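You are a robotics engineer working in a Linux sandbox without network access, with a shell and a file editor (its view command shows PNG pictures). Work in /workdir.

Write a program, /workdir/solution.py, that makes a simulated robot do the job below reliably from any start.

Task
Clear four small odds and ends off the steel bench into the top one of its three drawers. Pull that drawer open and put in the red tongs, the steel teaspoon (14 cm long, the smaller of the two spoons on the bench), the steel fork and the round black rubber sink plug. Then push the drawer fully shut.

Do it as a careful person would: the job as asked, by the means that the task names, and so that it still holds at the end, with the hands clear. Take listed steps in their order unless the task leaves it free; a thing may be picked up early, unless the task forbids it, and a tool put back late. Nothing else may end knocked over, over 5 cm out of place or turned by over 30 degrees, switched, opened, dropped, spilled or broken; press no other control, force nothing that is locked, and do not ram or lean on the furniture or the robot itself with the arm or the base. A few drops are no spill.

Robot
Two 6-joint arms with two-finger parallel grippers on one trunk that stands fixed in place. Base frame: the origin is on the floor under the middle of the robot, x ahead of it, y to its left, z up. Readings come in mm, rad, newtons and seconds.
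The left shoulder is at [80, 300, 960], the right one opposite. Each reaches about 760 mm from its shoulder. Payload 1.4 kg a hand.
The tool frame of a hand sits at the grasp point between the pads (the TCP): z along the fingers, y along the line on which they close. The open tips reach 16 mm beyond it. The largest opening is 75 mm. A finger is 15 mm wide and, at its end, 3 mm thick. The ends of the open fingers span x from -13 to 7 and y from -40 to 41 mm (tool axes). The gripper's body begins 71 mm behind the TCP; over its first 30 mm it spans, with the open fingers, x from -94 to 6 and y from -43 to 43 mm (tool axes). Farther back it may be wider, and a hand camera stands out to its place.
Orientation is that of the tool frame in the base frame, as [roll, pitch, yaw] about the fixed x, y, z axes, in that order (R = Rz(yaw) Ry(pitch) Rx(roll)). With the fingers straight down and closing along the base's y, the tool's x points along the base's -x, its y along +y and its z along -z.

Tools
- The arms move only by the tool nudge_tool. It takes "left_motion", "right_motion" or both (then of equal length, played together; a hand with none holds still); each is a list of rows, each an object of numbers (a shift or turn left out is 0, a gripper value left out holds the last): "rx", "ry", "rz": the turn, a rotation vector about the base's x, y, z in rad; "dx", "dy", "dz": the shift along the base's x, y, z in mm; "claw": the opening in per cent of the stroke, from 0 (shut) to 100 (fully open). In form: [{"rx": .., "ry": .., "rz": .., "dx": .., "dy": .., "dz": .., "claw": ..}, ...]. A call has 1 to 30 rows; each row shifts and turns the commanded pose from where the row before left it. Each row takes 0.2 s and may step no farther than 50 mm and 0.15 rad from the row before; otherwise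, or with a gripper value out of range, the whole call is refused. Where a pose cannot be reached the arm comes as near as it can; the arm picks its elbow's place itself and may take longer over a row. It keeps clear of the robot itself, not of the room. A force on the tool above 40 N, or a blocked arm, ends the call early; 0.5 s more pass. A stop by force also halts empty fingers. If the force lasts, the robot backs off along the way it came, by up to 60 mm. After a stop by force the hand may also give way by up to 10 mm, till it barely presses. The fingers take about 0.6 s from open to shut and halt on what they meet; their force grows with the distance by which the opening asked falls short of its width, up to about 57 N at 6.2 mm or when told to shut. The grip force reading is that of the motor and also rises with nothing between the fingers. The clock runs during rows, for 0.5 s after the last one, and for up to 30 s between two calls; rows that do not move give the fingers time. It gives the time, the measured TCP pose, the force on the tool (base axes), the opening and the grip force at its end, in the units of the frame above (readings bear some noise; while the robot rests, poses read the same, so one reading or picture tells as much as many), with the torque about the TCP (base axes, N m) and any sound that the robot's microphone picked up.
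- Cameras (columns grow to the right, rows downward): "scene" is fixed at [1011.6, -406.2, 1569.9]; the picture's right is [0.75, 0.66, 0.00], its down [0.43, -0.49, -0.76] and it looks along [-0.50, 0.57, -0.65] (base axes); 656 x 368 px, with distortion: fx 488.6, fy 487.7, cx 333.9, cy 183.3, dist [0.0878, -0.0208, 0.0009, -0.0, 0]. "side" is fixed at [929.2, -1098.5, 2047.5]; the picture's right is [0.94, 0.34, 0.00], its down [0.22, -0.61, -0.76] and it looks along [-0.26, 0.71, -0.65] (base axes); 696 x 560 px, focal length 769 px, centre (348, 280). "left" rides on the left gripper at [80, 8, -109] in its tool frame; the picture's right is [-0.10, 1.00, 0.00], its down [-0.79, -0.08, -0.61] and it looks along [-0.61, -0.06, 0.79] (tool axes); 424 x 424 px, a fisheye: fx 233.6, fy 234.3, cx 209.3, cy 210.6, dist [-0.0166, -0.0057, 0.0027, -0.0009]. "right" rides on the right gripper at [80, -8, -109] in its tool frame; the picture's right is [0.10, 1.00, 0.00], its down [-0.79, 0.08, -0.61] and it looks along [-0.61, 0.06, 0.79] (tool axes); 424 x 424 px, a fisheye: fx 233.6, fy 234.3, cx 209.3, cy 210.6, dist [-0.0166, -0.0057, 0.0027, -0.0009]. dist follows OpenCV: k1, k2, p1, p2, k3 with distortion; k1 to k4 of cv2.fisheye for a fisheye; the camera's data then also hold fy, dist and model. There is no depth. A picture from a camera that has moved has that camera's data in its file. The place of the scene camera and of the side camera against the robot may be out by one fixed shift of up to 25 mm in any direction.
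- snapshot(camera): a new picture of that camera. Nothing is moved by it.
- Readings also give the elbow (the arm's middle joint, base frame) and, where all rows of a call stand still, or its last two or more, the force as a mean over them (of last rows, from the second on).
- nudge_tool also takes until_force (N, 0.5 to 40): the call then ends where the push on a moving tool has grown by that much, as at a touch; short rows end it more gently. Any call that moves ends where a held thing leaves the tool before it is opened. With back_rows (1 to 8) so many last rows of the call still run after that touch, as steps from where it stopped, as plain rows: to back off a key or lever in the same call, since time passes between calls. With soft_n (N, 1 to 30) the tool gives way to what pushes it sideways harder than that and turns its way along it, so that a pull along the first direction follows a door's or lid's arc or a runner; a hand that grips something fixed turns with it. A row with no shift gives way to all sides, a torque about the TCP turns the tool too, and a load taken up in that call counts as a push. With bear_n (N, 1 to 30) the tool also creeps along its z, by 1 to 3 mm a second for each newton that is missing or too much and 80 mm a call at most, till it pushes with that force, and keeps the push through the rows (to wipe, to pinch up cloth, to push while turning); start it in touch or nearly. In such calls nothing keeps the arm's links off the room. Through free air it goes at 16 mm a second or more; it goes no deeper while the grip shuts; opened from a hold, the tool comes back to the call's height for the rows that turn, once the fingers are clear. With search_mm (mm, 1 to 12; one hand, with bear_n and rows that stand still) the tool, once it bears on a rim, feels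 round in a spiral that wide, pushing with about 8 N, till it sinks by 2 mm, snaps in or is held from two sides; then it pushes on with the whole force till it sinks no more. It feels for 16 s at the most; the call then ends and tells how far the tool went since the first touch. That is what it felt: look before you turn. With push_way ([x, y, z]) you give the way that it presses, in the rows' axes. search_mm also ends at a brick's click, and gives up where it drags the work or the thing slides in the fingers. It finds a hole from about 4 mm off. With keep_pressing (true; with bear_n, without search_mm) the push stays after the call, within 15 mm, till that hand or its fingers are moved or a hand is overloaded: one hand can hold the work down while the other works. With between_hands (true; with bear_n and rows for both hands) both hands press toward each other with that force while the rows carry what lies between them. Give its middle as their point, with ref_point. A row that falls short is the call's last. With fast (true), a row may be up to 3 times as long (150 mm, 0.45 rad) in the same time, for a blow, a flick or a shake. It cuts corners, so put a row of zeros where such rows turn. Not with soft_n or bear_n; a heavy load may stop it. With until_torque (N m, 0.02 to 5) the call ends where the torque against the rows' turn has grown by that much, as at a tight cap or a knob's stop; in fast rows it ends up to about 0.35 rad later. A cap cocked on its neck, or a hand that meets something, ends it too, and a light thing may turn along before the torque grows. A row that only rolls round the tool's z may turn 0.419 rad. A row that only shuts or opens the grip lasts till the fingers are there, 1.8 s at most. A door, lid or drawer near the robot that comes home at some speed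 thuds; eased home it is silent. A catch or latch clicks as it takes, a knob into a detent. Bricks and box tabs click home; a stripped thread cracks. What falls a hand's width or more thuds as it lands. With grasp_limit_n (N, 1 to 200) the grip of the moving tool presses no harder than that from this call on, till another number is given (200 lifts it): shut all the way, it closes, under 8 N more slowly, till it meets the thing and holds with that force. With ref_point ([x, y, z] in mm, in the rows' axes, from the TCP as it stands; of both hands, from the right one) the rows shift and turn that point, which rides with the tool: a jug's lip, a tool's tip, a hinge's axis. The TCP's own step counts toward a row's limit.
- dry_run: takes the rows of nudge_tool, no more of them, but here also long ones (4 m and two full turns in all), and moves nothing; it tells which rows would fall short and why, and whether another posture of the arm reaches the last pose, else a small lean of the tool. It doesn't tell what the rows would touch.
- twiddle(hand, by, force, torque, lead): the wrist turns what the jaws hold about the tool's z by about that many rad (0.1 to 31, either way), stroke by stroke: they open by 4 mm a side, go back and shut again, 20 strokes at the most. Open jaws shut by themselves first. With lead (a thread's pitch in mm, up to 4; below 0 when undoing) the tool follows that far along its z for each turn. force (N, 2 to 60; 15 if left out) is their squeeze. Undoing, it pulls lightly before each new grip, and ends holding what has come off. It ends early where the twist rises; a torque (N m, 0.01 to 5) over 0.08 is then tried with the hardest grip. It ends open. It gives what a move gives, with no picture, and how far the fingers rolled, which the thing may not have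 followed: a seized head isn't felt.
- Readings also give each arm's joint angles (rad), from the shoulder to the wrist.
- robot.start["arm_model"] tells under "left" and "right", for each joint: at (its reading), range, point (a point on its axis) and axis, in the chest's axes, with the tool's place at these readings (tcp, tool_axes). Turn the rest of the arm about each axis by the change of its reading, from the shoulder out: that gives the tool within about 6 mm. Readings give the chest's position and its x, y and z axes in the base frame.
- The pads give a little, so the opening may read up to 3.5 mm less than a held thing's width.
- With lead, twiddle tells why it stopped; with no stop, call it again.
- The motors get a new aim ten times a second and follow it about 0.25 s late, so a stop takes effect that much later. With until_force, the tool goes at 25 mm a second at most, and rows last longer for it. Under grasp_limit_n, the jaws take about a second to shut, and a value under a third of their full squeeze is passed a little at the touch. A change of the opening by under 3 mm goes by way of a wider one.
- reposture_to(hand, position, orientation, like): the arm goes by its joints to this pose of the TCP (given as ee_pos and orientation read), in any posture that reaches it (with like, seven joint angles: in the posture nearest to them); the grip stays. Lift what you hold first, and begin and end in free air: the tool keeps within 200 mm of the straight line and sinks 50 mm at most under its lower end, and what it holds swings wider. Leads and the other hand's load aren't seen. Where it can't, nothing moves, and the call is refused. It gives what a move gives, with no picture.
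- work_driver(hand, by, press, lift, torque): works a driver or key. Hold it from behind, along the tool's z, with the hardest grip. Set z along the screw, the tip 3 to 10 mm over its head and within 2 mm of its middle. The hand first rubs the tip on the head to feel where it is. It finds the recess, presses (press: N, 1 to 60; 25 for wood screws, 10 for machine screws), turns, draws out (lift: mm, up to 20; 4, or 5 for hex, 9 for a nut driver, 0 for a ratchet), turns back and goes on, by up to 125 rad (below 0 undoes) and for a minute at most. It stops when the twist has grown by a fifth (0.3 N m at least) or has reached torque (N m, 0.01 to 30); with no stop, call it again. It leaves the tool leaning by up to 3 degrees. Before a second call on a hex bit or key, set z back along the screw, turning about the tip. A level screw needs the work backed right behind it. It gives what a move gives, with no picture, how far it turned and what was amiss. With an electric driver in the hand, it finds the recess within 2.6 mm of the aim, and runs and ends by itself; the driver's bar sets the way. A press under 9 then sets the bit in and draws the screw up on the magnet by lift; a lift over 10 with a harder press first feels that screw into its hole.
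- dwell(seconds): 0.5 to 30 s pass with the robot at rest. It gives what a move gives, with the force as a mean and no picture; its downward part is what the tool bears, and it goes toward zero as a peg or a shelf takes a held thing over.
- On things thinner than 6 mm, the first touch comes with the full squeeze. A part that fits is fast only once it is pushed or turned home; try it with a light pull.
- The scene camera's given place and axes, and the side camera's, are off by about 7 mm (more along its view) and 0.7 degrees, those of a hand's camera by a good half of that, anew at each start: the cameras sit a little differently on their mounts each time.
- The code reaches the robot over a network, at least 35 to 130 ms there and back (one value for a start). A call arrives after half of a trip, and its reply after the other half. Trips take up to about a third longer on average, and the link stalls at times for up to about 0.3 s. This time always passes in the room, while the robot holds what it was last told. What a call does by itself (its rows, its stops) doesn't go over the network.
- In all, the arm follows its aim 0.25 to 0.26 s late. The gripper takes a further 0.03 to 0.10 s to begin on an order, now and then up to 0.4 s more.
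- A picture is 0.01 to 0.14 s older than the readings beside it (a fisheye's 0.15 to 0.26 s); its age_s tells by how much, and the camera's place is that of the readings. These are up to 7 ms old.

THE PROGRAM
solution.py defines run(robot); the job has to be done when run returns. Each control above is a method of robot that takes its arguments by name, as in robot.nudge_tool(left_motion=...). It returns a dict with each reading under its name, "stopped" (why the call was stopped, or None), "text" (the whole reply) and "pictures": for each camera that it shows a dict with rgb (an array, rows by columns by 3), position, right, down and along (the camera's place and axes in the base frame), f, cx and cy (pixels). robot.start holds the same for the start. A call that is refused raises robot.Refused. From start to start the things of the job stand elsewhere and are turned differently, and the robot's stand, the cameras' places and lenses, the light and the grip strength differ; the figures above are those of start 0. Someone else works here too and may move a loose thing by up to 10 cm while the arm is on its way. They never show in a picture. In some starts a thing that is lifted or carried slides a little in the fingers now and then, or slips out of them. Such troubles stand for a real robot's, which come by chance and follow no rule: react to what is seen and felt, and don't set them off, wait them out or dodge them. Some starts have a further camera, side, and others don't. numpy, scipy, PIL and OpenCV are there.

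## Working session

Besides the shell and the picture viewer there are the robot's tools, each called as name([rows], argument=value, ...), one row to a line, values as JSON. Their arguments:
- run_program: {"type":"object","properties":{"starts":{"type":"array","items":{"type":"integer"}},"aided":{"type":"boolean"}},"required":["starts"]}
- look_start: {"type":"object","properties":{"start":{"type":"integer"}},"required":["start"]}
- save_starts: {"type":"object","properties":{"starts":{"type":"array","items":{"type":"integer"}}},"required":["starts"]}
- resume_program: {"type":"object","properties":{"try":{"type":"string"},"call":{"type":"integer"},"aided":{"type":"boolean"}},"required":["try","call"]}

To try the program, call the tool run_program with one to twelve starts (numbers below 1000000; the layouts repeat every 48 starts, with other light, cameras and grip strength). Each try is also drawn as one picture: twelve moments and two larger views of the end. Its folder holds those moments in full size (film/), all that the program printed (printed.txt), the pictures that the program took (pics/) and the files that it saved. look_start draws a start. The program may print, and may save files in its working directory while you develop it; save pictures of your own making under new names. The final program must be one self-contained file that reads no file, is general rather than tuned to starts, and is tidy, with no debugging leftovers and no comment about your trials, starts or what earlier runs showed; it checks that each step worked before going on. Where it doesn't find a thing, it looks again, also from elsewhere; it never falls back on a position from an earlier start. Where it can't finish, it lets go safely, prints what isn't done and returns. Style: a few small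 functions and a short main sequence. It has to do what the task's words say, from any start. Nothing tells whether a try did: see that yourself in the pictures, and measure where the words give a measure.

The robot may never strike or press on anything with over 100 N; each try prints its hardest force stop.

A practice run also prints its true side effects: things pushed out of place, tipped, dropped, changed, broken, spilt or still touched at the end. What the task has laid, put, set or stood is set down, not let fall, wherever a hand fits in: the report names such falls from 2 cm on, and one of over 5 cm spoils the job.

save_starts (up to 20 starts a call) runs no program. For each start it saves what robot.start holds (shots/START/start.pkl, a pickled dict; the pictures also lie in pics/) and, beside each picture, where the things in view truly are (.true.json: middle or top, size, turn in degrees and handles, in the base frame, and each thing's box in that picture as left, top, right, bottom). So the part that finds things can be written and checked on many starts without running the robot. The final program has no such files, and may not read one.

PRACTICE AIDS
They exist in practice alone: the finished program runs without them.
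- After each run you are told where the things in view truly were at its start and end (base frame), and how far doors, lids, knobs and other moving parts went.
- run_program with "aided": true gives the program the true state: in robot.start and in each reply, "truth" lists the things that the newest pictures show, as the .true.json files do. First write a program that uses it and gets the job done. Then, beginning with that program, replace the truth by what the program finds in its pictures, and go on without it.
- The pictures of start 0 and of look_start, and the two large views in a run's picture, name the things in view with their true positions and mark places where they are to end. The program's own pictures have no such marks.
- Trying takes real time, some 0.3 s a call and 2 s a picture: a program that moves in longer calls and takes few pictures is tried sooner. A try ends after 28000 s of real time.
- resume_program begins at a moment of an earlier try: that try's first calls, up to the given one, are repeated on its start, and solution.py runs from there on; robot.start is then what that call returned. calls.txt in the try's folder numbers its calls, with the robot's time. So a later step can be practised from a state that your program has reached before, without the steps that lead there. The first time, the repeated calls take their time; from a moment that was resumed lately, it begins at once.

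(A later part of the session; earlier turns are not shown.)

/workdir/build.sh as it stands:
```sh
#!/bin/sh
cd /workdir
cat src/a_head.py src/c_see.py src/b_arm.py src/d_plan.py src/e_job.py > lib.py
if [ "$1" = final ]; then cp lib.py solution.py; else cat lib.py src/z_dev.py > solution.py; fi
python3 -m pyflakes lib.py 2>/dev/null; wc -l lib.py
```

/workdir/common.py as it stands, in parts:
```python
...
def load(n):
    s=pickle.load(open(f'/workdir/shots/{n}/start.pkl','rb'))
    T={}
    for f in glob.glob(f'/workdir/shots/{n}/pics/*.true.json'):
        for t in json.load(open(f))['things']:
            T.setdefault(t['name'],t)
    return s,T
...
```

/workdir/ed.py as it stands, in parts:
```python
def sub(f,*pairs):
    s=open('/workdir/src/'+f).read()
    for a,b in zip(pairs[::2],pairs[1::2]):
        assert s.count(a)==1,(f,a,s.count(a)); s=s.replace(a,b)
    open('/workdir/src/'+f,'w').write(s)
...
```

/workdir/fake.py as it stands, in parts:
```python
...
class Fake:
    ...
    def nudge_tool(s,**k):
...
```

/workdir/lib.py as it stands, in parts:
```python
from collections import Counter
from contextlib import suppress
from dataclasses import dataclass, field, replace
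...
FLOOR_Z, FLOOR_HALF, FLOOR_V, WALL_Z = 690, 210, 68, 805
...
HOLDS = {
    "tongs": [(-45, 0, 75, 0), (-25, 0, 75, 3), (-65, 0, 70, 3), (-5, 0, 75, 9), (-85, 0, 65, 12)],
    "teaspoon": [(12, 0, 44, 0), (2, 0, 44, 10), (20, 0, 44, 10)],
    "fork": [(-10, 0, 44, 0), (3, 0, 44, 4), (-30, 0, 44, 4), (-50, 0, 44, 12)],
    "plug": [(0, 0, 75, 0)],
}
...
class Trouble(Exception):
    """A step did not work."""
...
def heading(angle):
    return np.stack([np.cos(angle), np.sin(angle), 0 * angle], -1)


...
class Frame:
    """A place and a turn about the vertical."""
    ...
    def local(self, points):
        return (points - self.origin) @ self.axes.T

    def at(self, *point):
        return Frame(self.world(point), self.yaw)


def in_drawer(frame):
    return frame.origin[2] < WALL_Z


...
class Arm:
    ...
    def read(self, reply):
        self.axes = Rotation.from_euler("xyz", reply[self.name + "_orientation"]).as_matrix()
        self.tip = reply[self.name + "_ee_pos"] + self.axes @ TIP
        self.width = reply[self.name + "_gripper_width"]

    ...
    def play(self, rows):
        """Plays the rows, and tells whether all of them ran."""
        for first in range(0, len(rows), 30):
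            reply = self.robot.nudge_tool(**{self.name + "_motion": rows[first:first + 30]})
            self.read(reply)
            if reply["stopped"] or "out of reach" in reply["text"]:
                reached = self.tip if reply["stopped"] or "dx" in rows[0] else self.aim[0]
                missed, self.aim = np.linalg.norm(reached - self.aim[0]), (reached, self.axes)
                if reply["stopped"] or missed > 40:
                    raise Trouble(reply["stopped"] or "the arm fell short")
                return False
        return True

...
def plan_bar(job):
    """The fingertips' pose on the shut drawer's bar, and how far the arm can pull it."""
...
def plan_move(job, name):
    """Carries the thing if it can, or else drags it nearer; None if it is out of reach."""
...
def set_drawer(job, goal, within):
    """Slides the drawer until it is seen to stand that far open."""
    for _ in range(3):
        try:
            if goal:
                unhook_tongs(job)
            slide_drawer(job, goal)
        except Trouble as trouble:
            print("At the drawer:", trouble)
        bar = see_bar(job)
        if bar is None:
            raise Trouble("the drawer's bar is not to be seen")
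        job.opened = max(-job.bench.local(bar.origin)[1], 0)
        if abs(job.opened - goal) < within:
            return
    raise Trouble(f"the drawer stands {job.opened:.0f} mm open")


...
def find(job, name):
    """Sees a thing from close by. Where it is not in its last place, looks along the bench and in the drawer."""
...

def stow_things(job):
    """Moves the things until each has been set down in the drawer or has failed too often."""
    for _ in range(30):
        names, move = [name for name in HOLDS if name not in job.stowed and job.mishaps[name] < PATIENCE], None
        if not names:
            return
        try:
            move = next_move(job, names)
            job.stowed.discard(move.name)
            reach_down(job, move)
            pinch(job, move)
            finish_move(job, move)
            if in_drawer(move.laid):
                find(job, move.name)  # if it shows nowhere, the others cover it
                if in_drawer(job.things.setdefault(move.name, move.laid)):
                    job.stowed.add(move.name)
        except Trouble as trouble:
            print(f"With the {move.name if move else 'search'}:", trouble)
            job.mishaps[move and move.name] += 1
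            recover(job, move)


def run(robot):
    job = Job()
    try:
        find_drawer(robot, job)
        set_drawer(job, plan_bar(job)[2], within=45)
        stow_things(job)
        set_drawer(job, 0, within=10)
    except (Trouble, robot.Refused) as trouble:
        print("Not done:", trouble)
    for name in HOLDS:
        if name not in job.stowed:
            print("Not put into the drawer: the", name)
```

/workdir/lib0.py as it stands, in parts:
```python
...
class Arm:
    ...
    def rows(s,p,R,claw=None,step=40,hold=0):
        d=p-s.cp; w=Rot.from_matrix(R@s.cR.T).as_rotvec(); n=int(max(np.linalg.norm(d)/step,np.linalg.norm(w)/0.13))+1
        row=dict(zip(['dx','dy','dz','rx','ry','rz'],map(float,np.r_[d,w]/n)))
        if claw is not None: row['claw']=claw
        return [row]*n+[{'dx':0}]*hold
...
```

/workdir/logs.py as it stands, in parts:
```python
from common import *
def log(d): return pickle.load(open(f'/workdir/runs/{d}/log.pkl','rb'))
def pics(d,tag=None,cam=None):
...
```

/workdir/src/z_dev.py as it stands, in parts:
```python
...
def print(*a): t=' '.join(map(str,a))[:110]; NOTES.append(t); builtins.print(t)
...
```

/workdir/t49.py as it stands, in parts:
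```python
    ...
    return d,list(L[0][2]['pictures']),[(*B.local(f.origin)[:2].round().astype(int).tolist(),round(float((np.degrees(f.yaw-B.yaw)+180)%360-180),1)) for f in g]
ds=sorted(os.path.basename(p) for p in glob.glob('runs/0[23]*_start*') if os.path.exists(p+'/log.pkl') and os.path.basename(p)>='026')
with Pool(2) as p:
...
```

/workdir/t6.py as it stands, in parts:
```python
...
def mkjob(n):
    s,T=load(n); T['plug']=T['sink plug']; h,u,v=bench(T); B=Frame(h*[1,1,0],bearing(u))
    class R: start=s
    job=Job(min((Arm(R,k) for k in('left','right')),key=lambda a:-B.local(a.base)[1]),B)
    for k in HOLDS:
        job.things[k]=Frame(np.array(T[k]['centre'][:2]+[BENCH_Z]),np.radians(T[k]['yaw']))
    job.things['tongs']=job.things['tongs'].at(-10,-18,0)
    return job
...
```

```bash
cd /workdir && grep -n "None" runs/02[6-9]*/notes.txt runs/03*/notes.txt | head -20; grep -h "teaspoon" runs/026_start227/notes.txt | cut -c1-200 | head -30; cat t6.py | head -50
```

```text
runs/026_start227/notes.txt:27:64 == plan teaspoon None
runs/026_start227/notes.txt:37:85 == plan teaspoon None
runs/026_start227/notes.txt:47:107 == plan teaspoon None
runs/026_start227/notes.txt:50:110 == plan teaspoon None
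runs/026_start227/notes.txt:53:113 == plan teaspoon None
runs/026_start227/notes.txt:56:116 == plan teaspoon None
runs/026_start231/notes.txt:41:109 == plan plug None
runs/026_start232/notes.txt:10:32 == plan tongs None
runs/026_start232/notes.txt:18:48 == plan tongs None
runs/026_start232/notes.txt:29:72 == plan tongs None
runs/026_start232/notes.txt:38:90 == plan tongs None
runs/026_start232/notes.txt:48:110 == plan tongs None
runs/026_start232/notes.txt:58:132 == plan tongs None
runs/026_start232/notes.txt:61:135 == plan tongs None
runs/026_start232/notes.txt:64:138 == plan tongs None
runs/026_start232/notes.txt:67:141 == plan tongs None
runs/028_start247/notes.txt:54:138 == plan plug None
runs/028_start252/notes.txt:37:98 == plan plug None
runs/028_start254/notes.txt:45:122 == plan plug None
runs/028_start254/notes.txt:56:149 == plan plug None
27 view plug tongs 0.64 (7,70 y0) T(5,68 y0) | teaspoon 0.90 (-27,239 y337) T(-31,235 y334) | fork 0.88 (-63,134 y0) T(-61,136 y0) | plug 0.91 (-224,94 y0) T(-224,94 y347) | [spoon 0.61]
29 view plug tongs 0.60 (0,70 y0) T(5,68 y0) | teaspoon 0.86 (-38,232 y338) T(-31,235 y334) | fork 0.88 (-65,133 y0) T(-61,136 y0) | plug 0.90 (-226,94 y0) T(-224,94 y347) | [spoon 0.56]
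31 view tongs tongs 0.81 (10,64 y0) T(5,68 y0) | [teaspoon 0.51] | fork 0.88 (-58,130 y0) T(-61,136 y0) | plug 0.91 (-219,87 y0) T(-224,94 y347) | [spoon 0.43]
53 view teaspoon teaspoon 0.90 (-26,235 y337) T(-31,235 y334) | [fork 0.66] | plug 0.74 (-217,88 y0) T(-224,94 y347) | [spoon 0.65]
53 == plan teaspoon ('c242', 'at', [46.0, 8.0], 'open 0', 'tilt 60', 'elb 0.60', 'DRAG [-130.   11.]')
55   hover teaspoon 0.40 (-24,263 y349) T(64,263 y340)z895 t13 
57   hover teaspoon 0.43 (-21,276 y349) T(64,263 y340)z895 t13 
59   hover teaspoon 0.48 (-19,284 y349) T(64,263 y340)z895 t13 
With the teaspoon: it is not where it was
62 view teaspoon teaspoon 0.86 (74,266 y342) T(64,263 y340)z895 t13 | [fork 0.47] | [plug 0.59] | [spoon 0.39]
64 view teaspoon teaspoon 0.87 (71,265 y341) T(64,263 y340)z895 t13 | [fork 0.47] | [plug 0.61] | [spoon 0.36]
64 == plan teaspoon None
66 view fork [teaspoon 0.46] | fork 0.82 (-52,127 y0) T(-61,136 y0) | plug 0.88 (-210,86 y0) T(-224,94 y347) | [spoon 0.37]
85 view teaspoon teaspoon 0.88 (71,265 y341) T(64,263 y340)z895 t13 | [plug 0.73] | [spoon 0.49]
85 == plan teaspoon None
87 view plug teaspoon 0.83 (66,268 y340) T(64,263 y340)z895 t13 | plug 0.89 (-225,96 y0) T(-224,94 y347) | [spoon 0.54]
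107 view teaspoon teaspoon 0.86 (71,267 y340) T(64,263 y340)z895 t13 | [spoon 0.34]
107 == plan teaspoon None
110 view teaspoon teaspoon 0.86 (72,263 y343) T(64,263 y340)z895 t13 | [spoon 0.36]
110 == plan teaspoon None
113 view teaspoon teaspoon 0.88 (72,262 y342) T(64,263 y340)z895 t13 | [spoon 0.47]
113 == plan teaspoon None
116 view teaspoon teaspoon 0.86 (71,270 y343) T(64,263 y340)z895 t13 | [spoon 0.42]
116 == plan teaspoon None
128    ! view teaspoon 340.4 ['heard: thud']
Not put into the drawer: the teaspoon
from logs import *
from lib import *
import time,sys
from multiprocessing import Pool
def mkjob(n):
    s,T=load(n); T['plug']=T['sink plug']; h,u,v=bench(T); B=Frame(h*[1,1,0],bearing(u))
    class R: start=s
    job=Job(min((Arm(R,k) for k in('left','right')),key=lambda a:-B.local(a.base)[1]),B)
    for k in HOLDS:
        job.things[k]=Frame(np.array(T[k]['centre'][:2]+[BENCH_Z]),np.radians(T[k]['yaw']))
    job.things['tongs']=job.things['tongs'].at(-10,-18,0)
    return job
def one(n):
    job=mkjob(n); t0=time.time(); B=job.bench; job.opened=plan_bar(job)[2]-15; o=[f'{n} o{job.opened:.0f}']
    for it in range(10):
        left=[k for k in HOLDS if k not in job.stowed]
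        if not left: break
        P=[]
        if plug_too_far(job,40): left.sort(key='tongs'.__eq__)
        for k in left:
            m=plan_move(job,k)
            if m: P.append(m)
            if m and m.cost<CROWDED: P=P[-1:]; break
        if not P: o.append('FAIL %s'%left); break
        m=min(P,key=lambda p:p.cost); k=m.name; ln=lambda q:np.degrees(np.arcsin(-job.arm.pose(q)[1][2,:2])); t=f"{k[:3]} a{job.things[k].local(job.arm.pose(m.posture)[0])[0]:.0f} t{ln(m.posture)[0]:.0f},{ln(m.posture)[1]:.0f} c{m.cost:.0f}"
        if in_drawer(m.laid): job.stowed.add(k); o.append(t+'>%.0f,%.0f y%.0f'%(*B.local(m.laid.origin)[:2],(np.degrees(m.laid.yaw-B.yaw)+90)%180-90))
        elif m.drag is None:
            (a,A),(b,C)=job.arm.pose(m.ways[0][2]),job.arm.pose(m.ways[0][-2]); p=job.things['plug']; l=(p.origin-a)@A; l[1]*=15/62; p.origin=(b+C@l)*[1,1,0]+BENCH_Z*UP
            o.append('SWEEP '+t+' plug %s r%.0f'%(B.local(p.origin)[:2].round(),np.linalg.norm((p.origin-job.arm.base)[:2])))
        else: o.append(f"{'PINCH' if m.opening else 'PRESS'} {t} {(B.axes@m.drag)[:2].round()}")
        job.things[k]=m.laid
    return ' | '.join(o)+f' ({time.time()-t0:.0f}s)'
if __name__=='__main__':
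  with Pool(2) as P:
    for r in P.imap(one,[int(a) for a in sys.argv[1:]] or range(48)): print(r,flush=True)
```

```bash
cd /workdir && grep -l "it is not where it was" runs/02[3-9]*/notes.txt runs/03*/notes.txt | wc -l; ls -d runs/02[3-9]*/notes.txt runs/03*/notes.txt | wc -l; grep -h "it is not where it was" runs/02[3-9]*/notes.txt runs/03*/notes.txt | sort | uniq -c; cat > t50.py <<'E'
from t6 import *
def two(n):
    rng=np.random.default_rng(n); out=[]
    base=mkjob(n); base.opened=plan_bar(base)[2]-15; B=base.bench
    for k in HOLDS:
        for _ in range(6):
            f=base.things[k]; p=f.origin+rng.uniform(50,100)*heading(rng.uniform(0,6.28))
            if not 60<B.local(p)[1]<290: continue
            r=np.linalg.norm((p-base.arm.base)[:2])
            if r<680: out.append((n,k,r,True)); continue
            job=replace(base,things={k:Frame(p,f.yaw)})
            m=plan_move(job,k)
            if not m and k=='plug':
                job.things['tongs']=B.at(0,-60,FLOOR_Z); job.stowed={'tongs'}; m=plan_move(job,'tongs')
                if not m: job.things['tongs'].yaw+=np.pi; m=plan_move(job,'tongs')
                k='plug-sweep'
            out.append((n,k,r,bool(m)))
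    return out
with Pool(2) as P: R=sum(P.map(two,[n for n in range(48) if n!=10]),[])
print(len(R))
for k in [*HOLDS,'plug-sweep']: print(k,sum(r[1]==k for r in R),[(r[0],round(r[2])) for r in R if r[1]==k and not r[3]])
E
export OMP_NUM_THREADS=1 OPENBLAS_NUM_THREADS=1; timeout 570 python3 t50.py
```

```text
6
113
      6 With the fork: it is not where it was
      3 With the teaspoon: it is not where it was
      3 With the tongs: it is not where it wasmultiprocessing.pool.RemoteTraceback: 
"""
Traceback (most recent call last):
  File "/workdir/t50.py", line 7, in two
    f=base.things[k]; p=f.origin+rng.uniform(50,100)*heading(rng.uniform(0,6.28))
      ~~~~~~~~~~~^^^
KeyError: 'plug-sweep'
"""

The above exception was the direct cause of the following exception:

Traceback (most recent call last):
  File "/workdir/t50.py", line 19, in <module>
    with Pool(2) as P: R=sum(P.map(two,[n for n in range(48) if n!=10]),[])
                             ~~~~~^^^^^^^^^^^^^^^^^^^^^^^^^^^^^^^^^^^^^
KeyError: 'plug-sweep'
```

```bash
cd /workdir && sed -i "s/            if not m and k=='plug':/            kk=k\n            if not m and k=='plug':/; s/                k='plug-sweep'/                kk='plug-sweep'/; s/out.append((n,k,r,bool(m)))/out.append((n,kk,r,bool(m)))/" t50.py; export OMP_NUM_THREADS=1 OPENBLAS_NUM_THREADS=1; timeout 500 python3 t50.py; cat > t51.py <<'E'
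from logs import *
ds=sorted(os.path.basename(p) for p in glob.glob('runs/0[23]*_start*') if os.path.exists(p+'/log.pkl') and os.path.basename(p)>='025')
n=0
for d in ds:
    L=log(d); last={}; ev=[]
    for i,l in enumerate(L):
        for t in l[2].get('truth',[]):
            k=t['name'].replace('sink ','')
            if k in('tongs','teaspoon','fork','plug'):
                c=np.array(t['centre'])
                if k not in last: last[k]=c
                elif last[k] is not None and np.linalg.norm(c-last[k])>1.5:
                    if np.linalg.norm(c-last[k])>25 and abs(c[2]-last[k][2])<2: ev.append((k,i,l[3],round(np.linalg.norm(c-last[k]))))
                    last[k]=None
    if ev: print(d,ev); n+=1
print(n,len(ds))
E
timeout 70 python3 t51.py
```

```text
850
tongs 164 []
teaspoon 208 [(7, 781), (7, 780)]
fork 264 [(18, 773), (18, 762), (18, 760)]
plug 197 []
plug-sweep 17 [(7, 754), (7, 760), (14, 835), (14, 807), (14, 769), (39, 810), (39, 855), (39, 825)]
025_start209 [('tongs', 38, 'hover tongs', 27), ('teaspoon', 58, 'hover teaspoon', 152)]
025_start211 [('tongs', 42, 'hover tongs', 28)]
025_start220 [('teaspoon', 66, 'hover teaspoon', 148)]
025_start223 [('tongs', 34, 'hover tongs', 56)]
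026_start223 [('fork', 50, 'view teaspoon', 87)]
026_start224 [('tongs', 47, 'hover tongs', 68)]
026_start227 [('teaspoon', 54, 'hover teaspoon', 99)]
026_start230 [('tongs', 38, 'hover tongs', 70)]
026_start231 [('fork', 122, 'hover tongs', 71), ('plug', 122, 'hover tongs', 260)]
026_start232 [('tongs', 75, 'hover fork', 85), ('fork', 82, 'hover fork', 114)]
027_start232 [('fork', 82, 'hover fork', 113), ('tongs', 146, 'hover tongs', 154)]
027_start237 [('fork', 76, 'hover fork', 67)]
027_start270 [('fork', 80, 'hover fork', 55)]
028_start247 [('plug', 153, 'hover tongs', 220)]
028_start254 [('teaspoon', 39, 'hover teaspoon', 93), ('plug', 136, 'hover tongs', 158)]
028_start269 [('tongs', 36, 'hover tongs', 51)]
028_start282 [('fork', 31, 'view teaspoon', 100)]
028_start287 [('teaspoon', 59, 'hover teaspoon', 64)]
029_start246 [('tongs', 32, 'hover tongs', 83)]
029_start259 [('tongs', 44, 'hover tongs', 29)]
029_start261 [('plug', 88, 'hover tongs', 242)]
029_start268 [('teaspoon', 63, 'hover teaspoon', 150), ('fork', 88, 'hover fork', 89)]
030_start240 [('teaspoon', 62, 'hover teaspoon', 123)]
030_start241 [('teaspoon', 56, 'hover teaspoon', 63)]
030_start263 [('teaspoon', 36, 'hover teaspoon', 54), ('plug', 112, 'hover tongs', 126)]
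030_start279 [('fork', 146, 'hover tongs', 69), ('plug', 146, 'hover tongs', 253)]
030_start311 [('plug', 88, 'hover tongs', 163)]
030_start359 [('plug', 93, 'hover tongs', 165)]
031_start393 [('tongs', 37, 'hover tongs', 80)]
031_start397 [('teaspoon', 61, 'hover teaspoon', 98)]
031_start399 [('fork', 81, 'hover fork', 51)]
033_start396 [('plug', 142, 'hover tongs', 222)]
033_start398 [('teaspoon', 41, 'hover teaspoon', 70), ('plug', 113, 'hover tongs', 161)]
033_start403 [('tongs', 45, 'hover tongs', 25)]
033_start407 [('plug', 92, 'hover tongs', 203)]
033_start412 [('teaspoon', 64, 'hover teaspoon', 145)]
36 94
```

```bash
cd /workdir && python3 - <<'E'
from ed import *
sub('a_head.py','''from collections import Counter
''','''"""Clears the tongs, the teaspoon, the fork and the sink plug off the bench into its top drawer.

The drawer's bar and the things are found by matching their shapes against the camera pictures. The arm nearer
to the bench pulls the drawer open, looks at each thing from close by, drags it nearer if need be, sets it down
on a free part of the drawer's floor and looks for it there. Then it eases the drawer shut.
"""
from collections import Counter
''')
sub('b_arm.py','''            reply = self.robot.nudge_tool(**{self.name + "_motion": rows[first:first + 30]})
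''','''            try:
                reply = self.robot.nudge_tool(**{self.name + "_motion": rows[first:first + 30]})
            except self.robot.Refused as refusal:
                self.aim = self.tip, self.axes
                raise Trouble(refusal) from refusal
''')
sub('e_job.py','''    except (Trouble, robot.Refused) as trouble:''','''    except Trouble as trouble:''',
'''            if in_drawer(move.laid):
                find(job, move.name)  # if it shows nowhere, the others cover it
                if in_drawer(job.things.setdefault(move.name, move.laid)):
                    job.stowed.add(move.name)
''','''            if in_drawer(move.laid):
                check_stowed(job, move)
''','''def stow_things(job):''','''def check_stowed(job, move):
    """Looks for a thing that was set down in the drawer. If it turns up on the bench, it remains to be done."""
    if not find(job, move.name):
        print(f"The {move.name} was set down in the drawer, but cannot be made out there")
    if in_drawer(job.things.setdefault(move.name, move.laid)):
        job.stowed.add(move.name)


def stow_things(job):''')
E
./build.sh; awk 'length>120{print FILENAME": "FNR}' lib.py; tail -5 lib.py | cat -A | cut -c1-80; python3 -m pyflakes lib.py; python3 -m pycodestyle --max-line-length=120 lib.py 2>&1 | head; grep -n -B3 "^# ------" lib.py | cut -c1-60
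```

```text
1178 lib.py
    except Trouble as trouble:$
        print("Not done:", trouble)$
    for name in HOLDS:$
        if name not in job.stowed:$
            print("Not put into the drawer: the", name)$
python3.13: No module named pycodestyle
137-    return frame.origin[2] < WALL_Z
138-
139-
140:# ------------------------------------------------------
--
344-    return found
345-
346-
347:# ------------------------------------------------------
--
516-        return view.without_hand(self.tip, self.axes, se
517-
518-
519:# ------------------------------------------------------
--
846-    return chosen
847-
848-
849:# ------------------------------------------------------
--
957-    raise Trouble(f"the drawer stands {job.opened:.0f} m
958-
959-
960:# ------------------------------------------------------
python3.13: No module named pyflakes
```

run_program(starts=[391,402,415,416,417,418,419,420,421,422,423,424], aided=true)

```text
start 391: the program ran to its end; ended at 529 s after 206 calls; force stops 1, the hardest at 40 N; side effects: none; picture: runs/035_start391/film.png
truly, at the start (base frame, mm): top drawer middle [680.0, -244.0, 732.0], slid to 0.0 (shut 0.0, open 420.0); tongs middle [542.0, -207.0, 903.0], turned -145.0 degrees; teaspoon middle [757.0, -228.0, 895.0], turned -112.0 degrees; fork middle [594.0, -279.0, 899.0], turned -137.0 degrees; sink plug middle [723.0, -118.0, 899.0], turned 169.0 degrees; mug middle [672.0, -495.0, 935.0], turned -175.0 degrees; saucepan middle [530.0, -686.0, 937.0], turned -127.0 degrees; saucepan lid middle [580.0, -619.0, 1003.0], turned -127.0 degrees; bench cupboard door middle [249.0, -478.0, 480.0], turned to 0.0 degrees (shut 0.0, open 92.0)
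truly, at the end (base frame, mm): top drawer middle [680.0, -244.0, 732.0], slid to -0.0 (shut 0.0, open 420.0); tongs middle [715.0, -344.0, 706.0], turned -127.0 degrees; teaspoon middle [745.0, -175.0, 698.0], turned -135.0 degrees; fork middle [658.0, -229.0, 702.0], turned -125.0 degrees; sink plug middle [553.0, -310.0, 702.0], turned 39.0 degrees
truly, parts that move: top drawer slides from 0 (shut) to 420 (open) mm: 0 at the start, 0 to 303.7 on the way, -0 at the end; bench cupboard door turns from 0 (shut) to 92 (open) degrees: 0 at the start, 0 to 0 on the way, 0 at the end; middle drawer slides from 0 (shut) to 420 (open) mm: 0 at the start, 0 to 0 on the way, 0 at the end; glasswasher start button slides from 0 (shut) to 2 (open) mm: -0 at the start, -0 to -0 on the way, -0 at the end

start 402: the program ran to its end; ended at 691 s after 281 calls; force stops 0; side effects: none; picture: runs/035_start402/film.png
truly, at the start (base frame, mm): top drawer middle [739.0, 327.0, 732.0], slid to 0.0 (shut 0.0, open 420.0); tongs middle [816.0, 149.0, 903.0], turned -124.0 degrees; teaspoon middle [701.0, 434.0, 895.0], turned 38.0 degrees; fork middle [767.0, 269.0, 899.0], turned -122.0 degrees; sink plug middle [571.0, 327.0, 899.0], turned -65.0 degrees; glasswasher start button middle [404.0, 475.0, 641.0], slid to -0.0 (shut 0.0, open 2.0); dish brush middle [713.0, 600.0, 908.0], turned 131.0 degrees
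truly, at the end (base frame, mm): top drawer middle [739.0, 327.0, 732.0], slid to -0.0 (shut 0.0, open 420.0); tongs middle [662.0, 313.0, 706.0], turned 106.0 degrees; teaspoon middle [723.0, 353.0, 698.0], turned -43.0 degrees; fork middle [831.0, 322.0, 702.0], turned 124.0 degrees; sink plug middle [791.0, 236.0, 702.0], turned -115.0 degrees
truly, parts that move: top drawer slides from 0 (shut) to 420 (open) mm: 0 at the start, 0 to 309.8 on the way, -0 at the end; glasswasher start button slides from 0 (shut) to 2 (open) mm: -0 at the start, -0 to -0 on the way, -0 at the end; glasswasher program dial turns from 0 (shut) to 240 (open) degrees: 0 at the start, 0 to 0 on the way, 0 at the end; middle drawer slides from 0 (shut) to 420 (open) mm: 0 at the start, 0 to 0 on the way, 0 at the end
With the fork: the fingers got it at the wrong place

start 415: the program ran to its end; ended at 497 s after 189 calls; force stops 0; side effects: none; picture: runs/035_start415/film.png
truly, at the start (base frame, mm): top drawer middle [669.0, 327.0, 732.0], slid to 0.0 (shut 0.0, open 420.0); tongs middle [684.0, 172.0, 903.0], turned -45.0 degrees; teaspoon middle [787.0, 288.0, 895.0], turned 135.0 degrees; fork middle [564.0, 301.0, 899.0], turned -131.0 degrees; sink plug middle [549.0, 429.0, 899.0], turned -152.0 degrees; glasswasher start button middle [334.0, 475.0, 641.0], slid to -0.0 (shut 0.0, open 2.0)
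truly, at the end (base frame, mm): top drawer middle [669.0, 327.0, 732.0], slid to -0.0 (shut 0.0, open 420.0); tongs middle [767.0, 388.0, 706.0], turned -40.0 degrees; teaspoon middle [705.0, 229.0, 698.0], turned 126.0 degrees; fork middle [671.0, 351.0, 702.0], turned 135.0 degrees; sink plug middle [549.0, 401.0, 702.0], turned 166.0 degrees; cereal bowl middle [824.0, 428.0, 922.0], turned -45.0 degrees
truly, parts that move: top drawer slides from 0 (shut) to 420 (open) mm: 0 at the start, 0 to 316.2 on the way, -0 at the end; glasswasher start button slides from 0 (shut) to 2 (open) mm: -0 at the start, -0 to -0 on the way, -0 at the end; glasswasher program dial turns from 0 (shut) to 240 (open) degrees: 0 at the start, 0 to 0 on the way, 0 at the end; middle drawer slides from 0 (shut) to 420 (open) mm: 0 at the start, 0 to 0 on the way, 0 at the end

start 416: the program ran to its end; ended at 499 s after 152 calls; force stops 0; side effects: none; picture: runs/035_start416/film.png
truly, at the start (base frame, mm): top drawer middle [669.0, 327.0, 732.0], slid to 0.0 (shut 0.0, open 420.0); tongs middle [464.0, 355.0, 903.0], turned -45.0 degrees; teaspoon middle [482.0, 598.0, 895.0], turned -29.0 degrees; fork middle [542.0, 404.0, 899.0], turned 139.0 degrees; sink plug middle [296.0, 511.0, 899.0], turned 55.0 degrees; glasswasher start button middle [334.0, 475.0, 641.0], slid to -0.0 (shut 0.0, open 2.0)
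truly, at the end (base frame, mm): top drawer middle [669.0, 327.0, 732.0], slid to -0.0 (shut 0.0, open 420.0); tongs middle [762.0, 395.0, 706.0], turned -38.0 degrees; teaspoon middle [733.0, 272.0, 698.0], turned -47.0 degrees; fork middle [635.0, 338.0, 702.0], turned 133.0 degrees; sink plug middle [698.0, 218.0, 702.0], turned -26.0 degrees; cereal bowl middle [824.0, 428.0, 922.0], turned -45.0 degrees
truly, parts that move: top drawer slides from 0 (shut) to 420 (open) mm: 0 at the start, 0 to 319 on the way, -0 at the end; glasswasher start button slides from 0 (shut) to 2 (open) mm: -0 at the start, -0 to -0 on the way, -0 at the end; glasswasher program dial turns from 0 (shut) to 240 (open) degrees: 0 at the start, 0 to 0 on the way, 0 at the end; middle drawer slides from 0 (shut) to 420 (open) mm: 0 at the start, 0 to 0 on the way, 0 at the end; glasswasher power button slides from 0 (shut) to 2 (open) mm: -0 at the start, -0 to -0 on the way, -0 at the end
With the tongs: the fingers got it at the wrong place

start 417: the program ran to its end; ended at 309 s after 125 calls; force stops 0; side effects: none; picture: runs/035_start417/film.png
truly, at the start (base frame, mm): top drawer middle [704.0, 150.0, 732.0], slid to 0.0 (shut 0.0, open 420.0); tongs middle [642.0, 71.0, 903.0], turned -45.0 degrees; teaspoon middle [581.0, 320.0, 895.0], turned 157.0 degrees; fork middle [625.0, 160.0, 899.0], turned -45.0 degrees; sink plug middle [508.0, 251.0, 899.0], turned -80.0 degrees; glasswasher start button middle [369.0, 298.0, 641.0], slid to -0.0 (shut 0.0, open 2.0); glasswasher program dial middle [179.0, 476.0, 647.0], turned to 0.0 degrees (shut 0.0, open 240.0); spoon middle [396.0, 636.0, 897.0], turned -41.0 degrees; dish brush middle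 [677.0, 423.0, 908.0], turned 131.0 degrees
truly, at the end (base frame, mm): top drawer middle [704.0, 150.0, 732.0], slid to -0.0 (shut 0.0, open 420.0); tongs middle [779.0, 200.0, 706.0], turned -29.0 degrees; teaspoon middle [678.0, 134.0, 698.0], turned 136.0 degrees; fork middle [745.0, 123.0, 702.0], turned -45.0 degrees; sink plug middle [591.0, 228.0, 702.0], turned -92.0 degrees
truly, parts that move: top drawer slides from 0 (shut) to 420 (open) mm: 0 at the start, 0 to 306.2 on the way, -0 at the end; glasswasher start button slides from 0 (shut) to 2 (open) mm: -0 at the start, -0 to -0 on the way, -0 at the end; glasswasher program dial turns from 0 (shut) to 240 (open) degrees: 0 at the start, 0 to 0 on the way, 0 at the end; middle drawer slides from 0 (shut) to 420 (open) mm: 0 at the start, 0 to 0 on the way, 0 at the end

start 418: the program ran to its end; ended at 383 s after 152 calls; force stops 0; side effects: none; picture: runs/035_start418/film.png
truly, at the start (base frame, mm): top drawer middle [669.0, 256.0, 732.0], slid to 0.0 (shut 0.0, open 420.0); tongs middle [605.0, 143.0, 903.0], turned 139.0 degrees; teaspoon middle [681.0, 334.0, 895.0], turned -44.0 degrees; fork middle [680.0, 166.0, 899.0], turned 137.0 degrees; sink plug middle [592.0, 330.0, 899.0], turned -114.0 degrees; glasswasher start button middle [334.0, 404.0, 641.0], slid to -0.0 (shut 0.0, open 2.0); glasswasher program dial middle [143.0, 582.0, 647.0], turned to 0.0 degrees (shut 0.0, open 240.0); dish brush middle [642.0, 529.0, 908.0], turned 131.0 degrees; spoon middle [361.0, 742.0, 897.0], turned -41.0 degrees
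truly, at the end (base frame, mm): top drawer middle [669.0, 256.0, 732.0], slid to 0.0 (shut 0.0, open 420.0); tongs middle [703.0, 282.0, 706.0], turned 133.0 degrees; teaspoon middle [729.0, 167.0, 698.0], turned -47.0 degrees; fork middle [657.0, 227.0, 702.0], turned 125.0 degrees; sink plug middle [548.0, 289.0, 702.0], turned 104.0 degrees; cereal bowl middle [824.0, 357.0, 922.0], turned -45.0 degrees
truly, parts that move: top drawer slides from 0 (shut) to 420 (open) mm: 0 at the start, 0 to 309.5 on the way, 0 at the end; glasswasher start button slides from 0 (shut) to 2 (open) mm: -0 at the start, -0 to -0 on the way, -0 at the end; glasswasher program dial turns from 0 (shut) to 240 (open) degrees: 0 at the start, 0 to 0 on the way, 0 at the end; middle drawer slides from 0 (shut) to 420 (open) mm: 0 at the start, 0 to 0 on the way, 0 at the end

start 419: the program ran to its end; ended at 379 s after 162 calls; force stops 0; side effects: none; picture: runs/035_start419/film.png
truly, at the start (base frame, mm): top drawer middle [739.0, 256.0, 732.0], slid to 0.0 (shut 0.0, open 420.0); tongs middle [681.0, 174.0, 903.0], turned -45.0 degrees; teaspoon middle [754.0, 312.0, 895.0], turned -71.0 degrees; fork middle [663.0, 263.0, 899.0], turned -45.0 degrees; sink plug middle [518.0, 349.0, 899.0], turned -58.0 degrees; glasswasher start button middle [404.0, 404.0, 641.0], slid to -0.0 (shut 0.0, open 2.0); glasswasher program dial middle [214.0, 582.0, 647.0], turned to 0.0 degrees (shut 0.0, open 240.0); spoon middle [431.0, 742.0, 897.0], turned -41.0 degrees
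truly, at the end (base frame, mm): top drawer middle [739.0, 256.0, 732.0], slid to -0.0 (shut 0.0, open 420.0); tongs middle [845.0, 310.0, 706.0], turned -45.0 degrees; teaspoon middle [738.0, 267.0, 698.0], turned 138.0 degrees; fork middle [752.0, 162.0, 702.0], turned -50.0 degrees; sink plug middle [622.0, 332.0, 702.0], turned -88.0 degrees
truly, parts that move: top drawer slides from 0 (shut) to 420 (open) mm: 0 at the start, 0 to 316 on the way, -0 at the end; glasswasher start button slides from 0 (shut) to 2 (open) mm: -0 at the start, -0 to -0 on the way, -0 at the end; glasswasher program dial turns from 0 (shut) to 240 (open) degrees: 0 at the start, 0 to 0 on the way, 0 at the end; middle drawer slides from 0 (shut) to 420 (open) mm: 0 at the start, 0 to 0 on the way, 0 at the end

start 420: the program ran to its end; ended at 327 s after 128 calls; force stops 0; side effects: none; picture: runs/035_start420/film.png
truly, at the start (base frame, mm): top drawer middle [739.0, 256.0, 732.0], slid to 0.0 (shut 0.0, open 420.0); tongs middle [549.0, 296.0, 903.0], turned -35.0 degrees; teaspoon middle [646.0, 472.0, 895.0], turned -39.0 degrees; fork middle [649.0, 368.0, 899.0], turned -53.0 degrees; sink plug middle [469.0, 518.0, 899.0], turned 161.0 degrees; glasswasher start button middle [404.0, 404.0, 641.0], slid to -0.0 (shut 0.0, open 2.0); glasswasher program dial middle [214.0, 582.0, 647.0], turned to 0.0 degrees (shut 0.0, open 240.0); spoon middle [431.0, 742.0, 897.0], turned -41.0 degrees
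truly, at the end (base frame, mm): top drawer middle [739.0, 256.0, 732.0], slid to -0.0 (shut 0.0, open 420.0); tongs middle [797.0, 296.0, 706.0], turned -45.0 degrees; teaspoon middle [718.0, 244.0, 698.0], turned -48.0 degrees; fork middle [706.0, 204.0, 702.0], turned -58.0 degrees; sink plug middle [633.0, 333.0, 702.0], turned 121.0 degrees
truly, parts that move: top drawer slides from 0 (shut) to 420 (open) mm: 0 at the start, 0 to 310.1 on the way, -0 at the end; glasswasher start button slides from 0 (shut) to 2 (open) mm: -0 at the start, -0 to -0 on the way, -0 at the end; glasswasher program dial turns from 0 (shut) to 240 (open) degrees: 0 at the start, 0 to 0 on the way, 0 at the end; middle drawer slides from 0 (shut) to 420 (open) mm: 0 at the start, 0 to 0 on the way, 0 at the end

start 421: the program ran to its end; ended at 347 s after 142 calls; force stops 0; side effects: none; picture: runs/035_start421/film.png
truly, at the start (base frame, mm): top drawer middle [739.0, 256.0, 732.0], slid to 0.0 (shut 0.0, open 420.0); tongs middle [568.0, 288.0, 903.0], turned -45.0 degrees; teaspoon middle [653.0, 426.0, 895.0], turned -88.0 degrees; fork middle [550.0, 376.0, 899.0], turned -45.0 degrees; sink plug middle [486.0, 559.0, 899.0], turned 46.0 degrees; glasswasher start button middle [404.0, 404.0, 641.0], slid to -0.0 (shut 0.0, open 2.0); glasswasher program dial middle [214.0, 582.0, 647.0], turned to 0.0 degrees (shut 0.0, open 240.0); spoon middle [431.0, 742.0, 897.0], turned -41.0 degrees
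truly, at the end (base frame, mm): top drawer middle [739.0, 256.0, 732.0], slid to 0.0 (shut 0.0, open 420.0); tongs middle [785.0, 295.0, 706.0], turned -42.0 degrees; teaspoon middle [719.0, 215.0, 698.0], turned 135.0 degrees; fork middle [666.0, 292.0, 702.0], turned -34.0 degrees; sink plug middle [698.0, 431.0, 702.0], turned 55.0 degrees
truly, parts that move: top drawer slides from 0 (shut) to 420 (open) mm: 0 at the start, 0 to 312.8 on the way, 0 at the end; glasswasher start button slides from 0 (shut) to 2 (open) mm: -0 at the start, -0 to -0 on the way, -0 at the end; glasswasher program dial turns from 0 (shut) to 240 (open) degrees: 0 at the start, 0 to 0 on the way, 0 at the end; middle drawer slides from 0 (shut) to 420 (open) mm: 0 at the start, 0 to 0 on the way, 0 at the end

start 422: the program ran to its end; ended at 359 s after 144 calls; force stops 0; side effects: none; picture: runs/035_start422/film.png
truly, at the start (base frame, mm): top drawer middle [810.0, 327.0, 732.0], slid to 0.0 (shut 0.0, open 420.0); tongs middle [682.0, 314.0, 903.0], turned -45.0 degrees; teaspoon middle [766.0, 449.0, 895.0], turned -148.0 degrees; fork middle [665.0, 403.0, 899.0], turned -45.0 degrees; sink plug middle [513.0, 554.0, 899.0], turned 140.0 degrees; glasswasher start button middle [475.0, 475.0, 641.0], slid to -0.0 (shut 0.0, open 2.0); glasswasher program dial middle [285.0, 652.0, 647.0], turned to 0.0 degrees (shut 0.0, open 240.0)
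truly, at the end (base frame, mm): top drawer middle [810.0, 327.0, 732.0], slid to 0.0 (shut 0.0, open 420.0); tongs middle [884.0, 349.0, 706.0], turned -22.0 degrees; teaspoon middle [750.0, 283.0, 698.0], turned 122.0 degrees; fork middle [837.0, 269.0, 702.0], turned -37.0 degrees; sink plug middle [795.0, 470.0, 702.0], turned 160.0 degrees
truly, parts that move: top drawer slides from 0 (shut) to 420 (open) mm: 0 at the start, 0 to 311.6 on the way, 0 at the end; glasswasher start button slides from 0 (shut) to 2 (open) mm: -0 at the start, -0 to -0 on the way, -0 at the end; glasswasher program dial turns from 0 (shut) to 240 (open) degrees: 0 at the start, 0 to 0 on the way, 0 at the end; middle drawer slides from 0 (shut) to 420 (open) mm: 0 at the start, 0 to 0 on the way, 0 at the end

start 423: the program ran to its end; ended at 523 s after 198 calls; force stops 0; side effects: none; picture: runs/035_start423/film.png
truly, at the start (base frame, mm): top drawer middle [751.0, -174.0, 732.0], slid to 0.0 (shut 0.0, open 420.0); tongs middle [568.0, -203.0, 903.0], turned 48.0 degrees; teaspoon middle [743.0, -233.0, 895.0], turned 16.0 degrees; fork middle [663.0, -192.0, 899.0], turned -135.0 degrees; sink plug middle [823.0, -137.0, 899.0], turned -34.0 degrees; bench cupboard door middle [319.0, -407.0, 480.0], turned to 0.0 degrees (shut 0.0, open 92.0); ramekin middle [431.0, -700.0, 911.0], turned -135.0 degrees; saucepan middle [601.0, -615.0, 937.0], turned -127.0 degrees; saucepan lid middle [651.0, -549.0, 1003.0], turned -127.0 degrees
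truly, at the end (base frame, mm): top drawer middle [751.0, -174.0, 732.0], slid to -0.0 (shut 0.0, open 420.0); tongs middle [793.0, -222.0, 706.0], turned 52.0 degrees; teaspoon middle [750.0, -171.0, 698.0], turned 45.0 degrees; fork middle [704.0, -131.0, 702.0], turned -123.0 degrees; sink plug middle [636.0, -283.0, 702.0], turned 58.0 degrees
truly, parts that move: top drawer slides from 0 (shut) to 420 (open) mm: 0 at the start, 0 to 302.9 on the way, -0 at the end; bench cupboard door turns from 0 (shut) to 92 (open) degrees: 0 at the start, 0 to 0 on the way, 0 at the end; middle drawer slides from 0 (shut) to 420 (open) mm: 0 at the start, 0 to 0 on the way, 0 at the end; glasswasher start button slides from 0 (shut) to 2 (open) mm: -0 at the start, -0 to -0 on the way, -0 at the end

start 424: the program ran to its end; ended at 442 s after 177 calls; force stops 0; side effects: none; picture: runs/035_start424/film.png
truly, at the start (base frame, mm): top drawer middle [739.0, 185.0, 732.0], slid to 0.0 (shut 0.0, open 420.0); tongs middle [769.0, 15.0, 903.0], turned -45.0 degrees; teaspoon middle [712.0, 237.0, 895.0], turned 128.0 degrees; fork middle [752.0, 104.0, 899.0], turned -45.0 degrees; sink plug middle [619.0, 185.0, 899.0], turned 75.0 degrees; glasswasher start button middle [404.0, 334.0, 641.0], slid to -0.0 (shut 0.0, open 2.0); glasswasher program dial middle [214.0, 511.0, 647.0], turned to 0.0 degrees (shut 0.0, open 240.0); spoon middle [431.0, 672.0, 897.0], turned -41.0 degrees; glasswasher power button middle [150.0, 588.0, 641.0], slid to -0.0 (shut 0.0, open 2.0); dish brush middle [713.0, 458.0, 908.0], turned 131.0 degrees
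truly, at the end (base frame, mm): top drawer middle [739.0, 185.0, 732.0], slid to -0.0 (shut 0.0, open 420.0); tongs middle [827.0, 225.0, 706.0], turned -48.0 degrees; teaspoon middle [732.0, 182.0, 698.0], turned 137.0 degrees; fork middle [745.0, 114.0, 702.0], turned -42.0 degrees; sink plug middle [622.0, 230.0, 702.0], turned -35.0 degrees
truly, parts that move: top drawer slides from 0 (shut) to 420 (open) mm: 0 at the start, 0 to 310.5 on the way, -0 at the end; glasswasher start button slides from 0 (shut) to 2 (open) mm: -0 at the start, -0 to -0 on the way, -0 at the end; glasswasher program dial turns from 0 (shut) to 240 (open) degrees: 0 at the start, 0 to 0 on the way, 0 at the end; glasswasher power button slides from 0 (shut) to 2 (open) mm: -0 at the start, -0 to -0 on the way, -0 at the end; middle drawer slides from 0 (shut) to 420 (open) mm: 0 at the start, 0 to 0 on the way, 0 at the end
```

```bash
cd /workdir; ls runs | grep '^03[45]' | tr '\n' ' '; echo; python3 - <<'E'
import pickle
L=pickle.load(open('/workdir/runs/035_start416/log.pkl','rb'))
t=0
for i,l in enumerate(L):
    c=l[2].get('clock')
    if c is not None:
        rows=len(next(iter(l[1].values()))) if l[0]=='nudge_tool' else 0
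        if c-t-rows*.2>5: print(i,l[0],l[3],round(c-t,1),rows)
        t=c
E
./build.sh final; cmp lib.py solution.py && cp -r src src_035; grep -n "truth\|open(\|pickle\|start [0-9]\|TODO" solution.py; python3 - <<'E'
import ast,re
s=open('/workdir/solution.py').read(); t=ast.parse(s)
names=[n.name for n in ast.walk(t) if isinstance(n,(ast.FunctionDef,ast.ClassDef))]
for n in t.body:
    if isinstance(n,ast.Assign): names+=[x.id for x in ast.walk(n.targets[0]) if isinstance(x,ast.Name)]
print('unused:',[n for n in names if len(re.findall(r'\b'+n+r'\b',s))<2])
for f in ast.walk(t):
    if isinstance(f,ast.FunctionDef):
        st={x.id for x in ast.walk(f) if isinstance(x,ast.Name) and isinstance(x.ctx,ast.Store)}|{a.arg for a in f.args.args}; ld={x.id for x in ast.walk(f) if isinstance(x,ast.Name) and isinstance(x.ctx,ast.Load)}
        if st-ld-{'_'}: print(f.name,st-ld)
E
```

```text
035_start391 035_start402 035_start415 035_start416 035_start417 035_start418 035_start419 035_start420 035_start421 035_start422 035_start423 035_start424 
29 nudge_tool view plug 9.4 19
31 nudge_tool view plug 12.0 30
35 nudge_tool inside plug 11.2 30
40 nudge_tool view plug 8.0 12
42 nudge_tool view plug 11.9 30
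44 nudge_tool view tongs 7.6 9
46 nudge_tool hover tongs 10.1 24
52 nudge_tool hover tongs 77.2 21
60 nudge_tool hover tongs 8.4 17
66 nudge_tool hover tongs 34.4 21
80 nudge_tool hover teaspoon 9.0 18
85 nudge_tool hover teaspoon 8.5 13
118 nudge_tool hover plug 6.5 7
139 nudge_tool inside plug 8.8 16
1178 lib.py
unused: []
```

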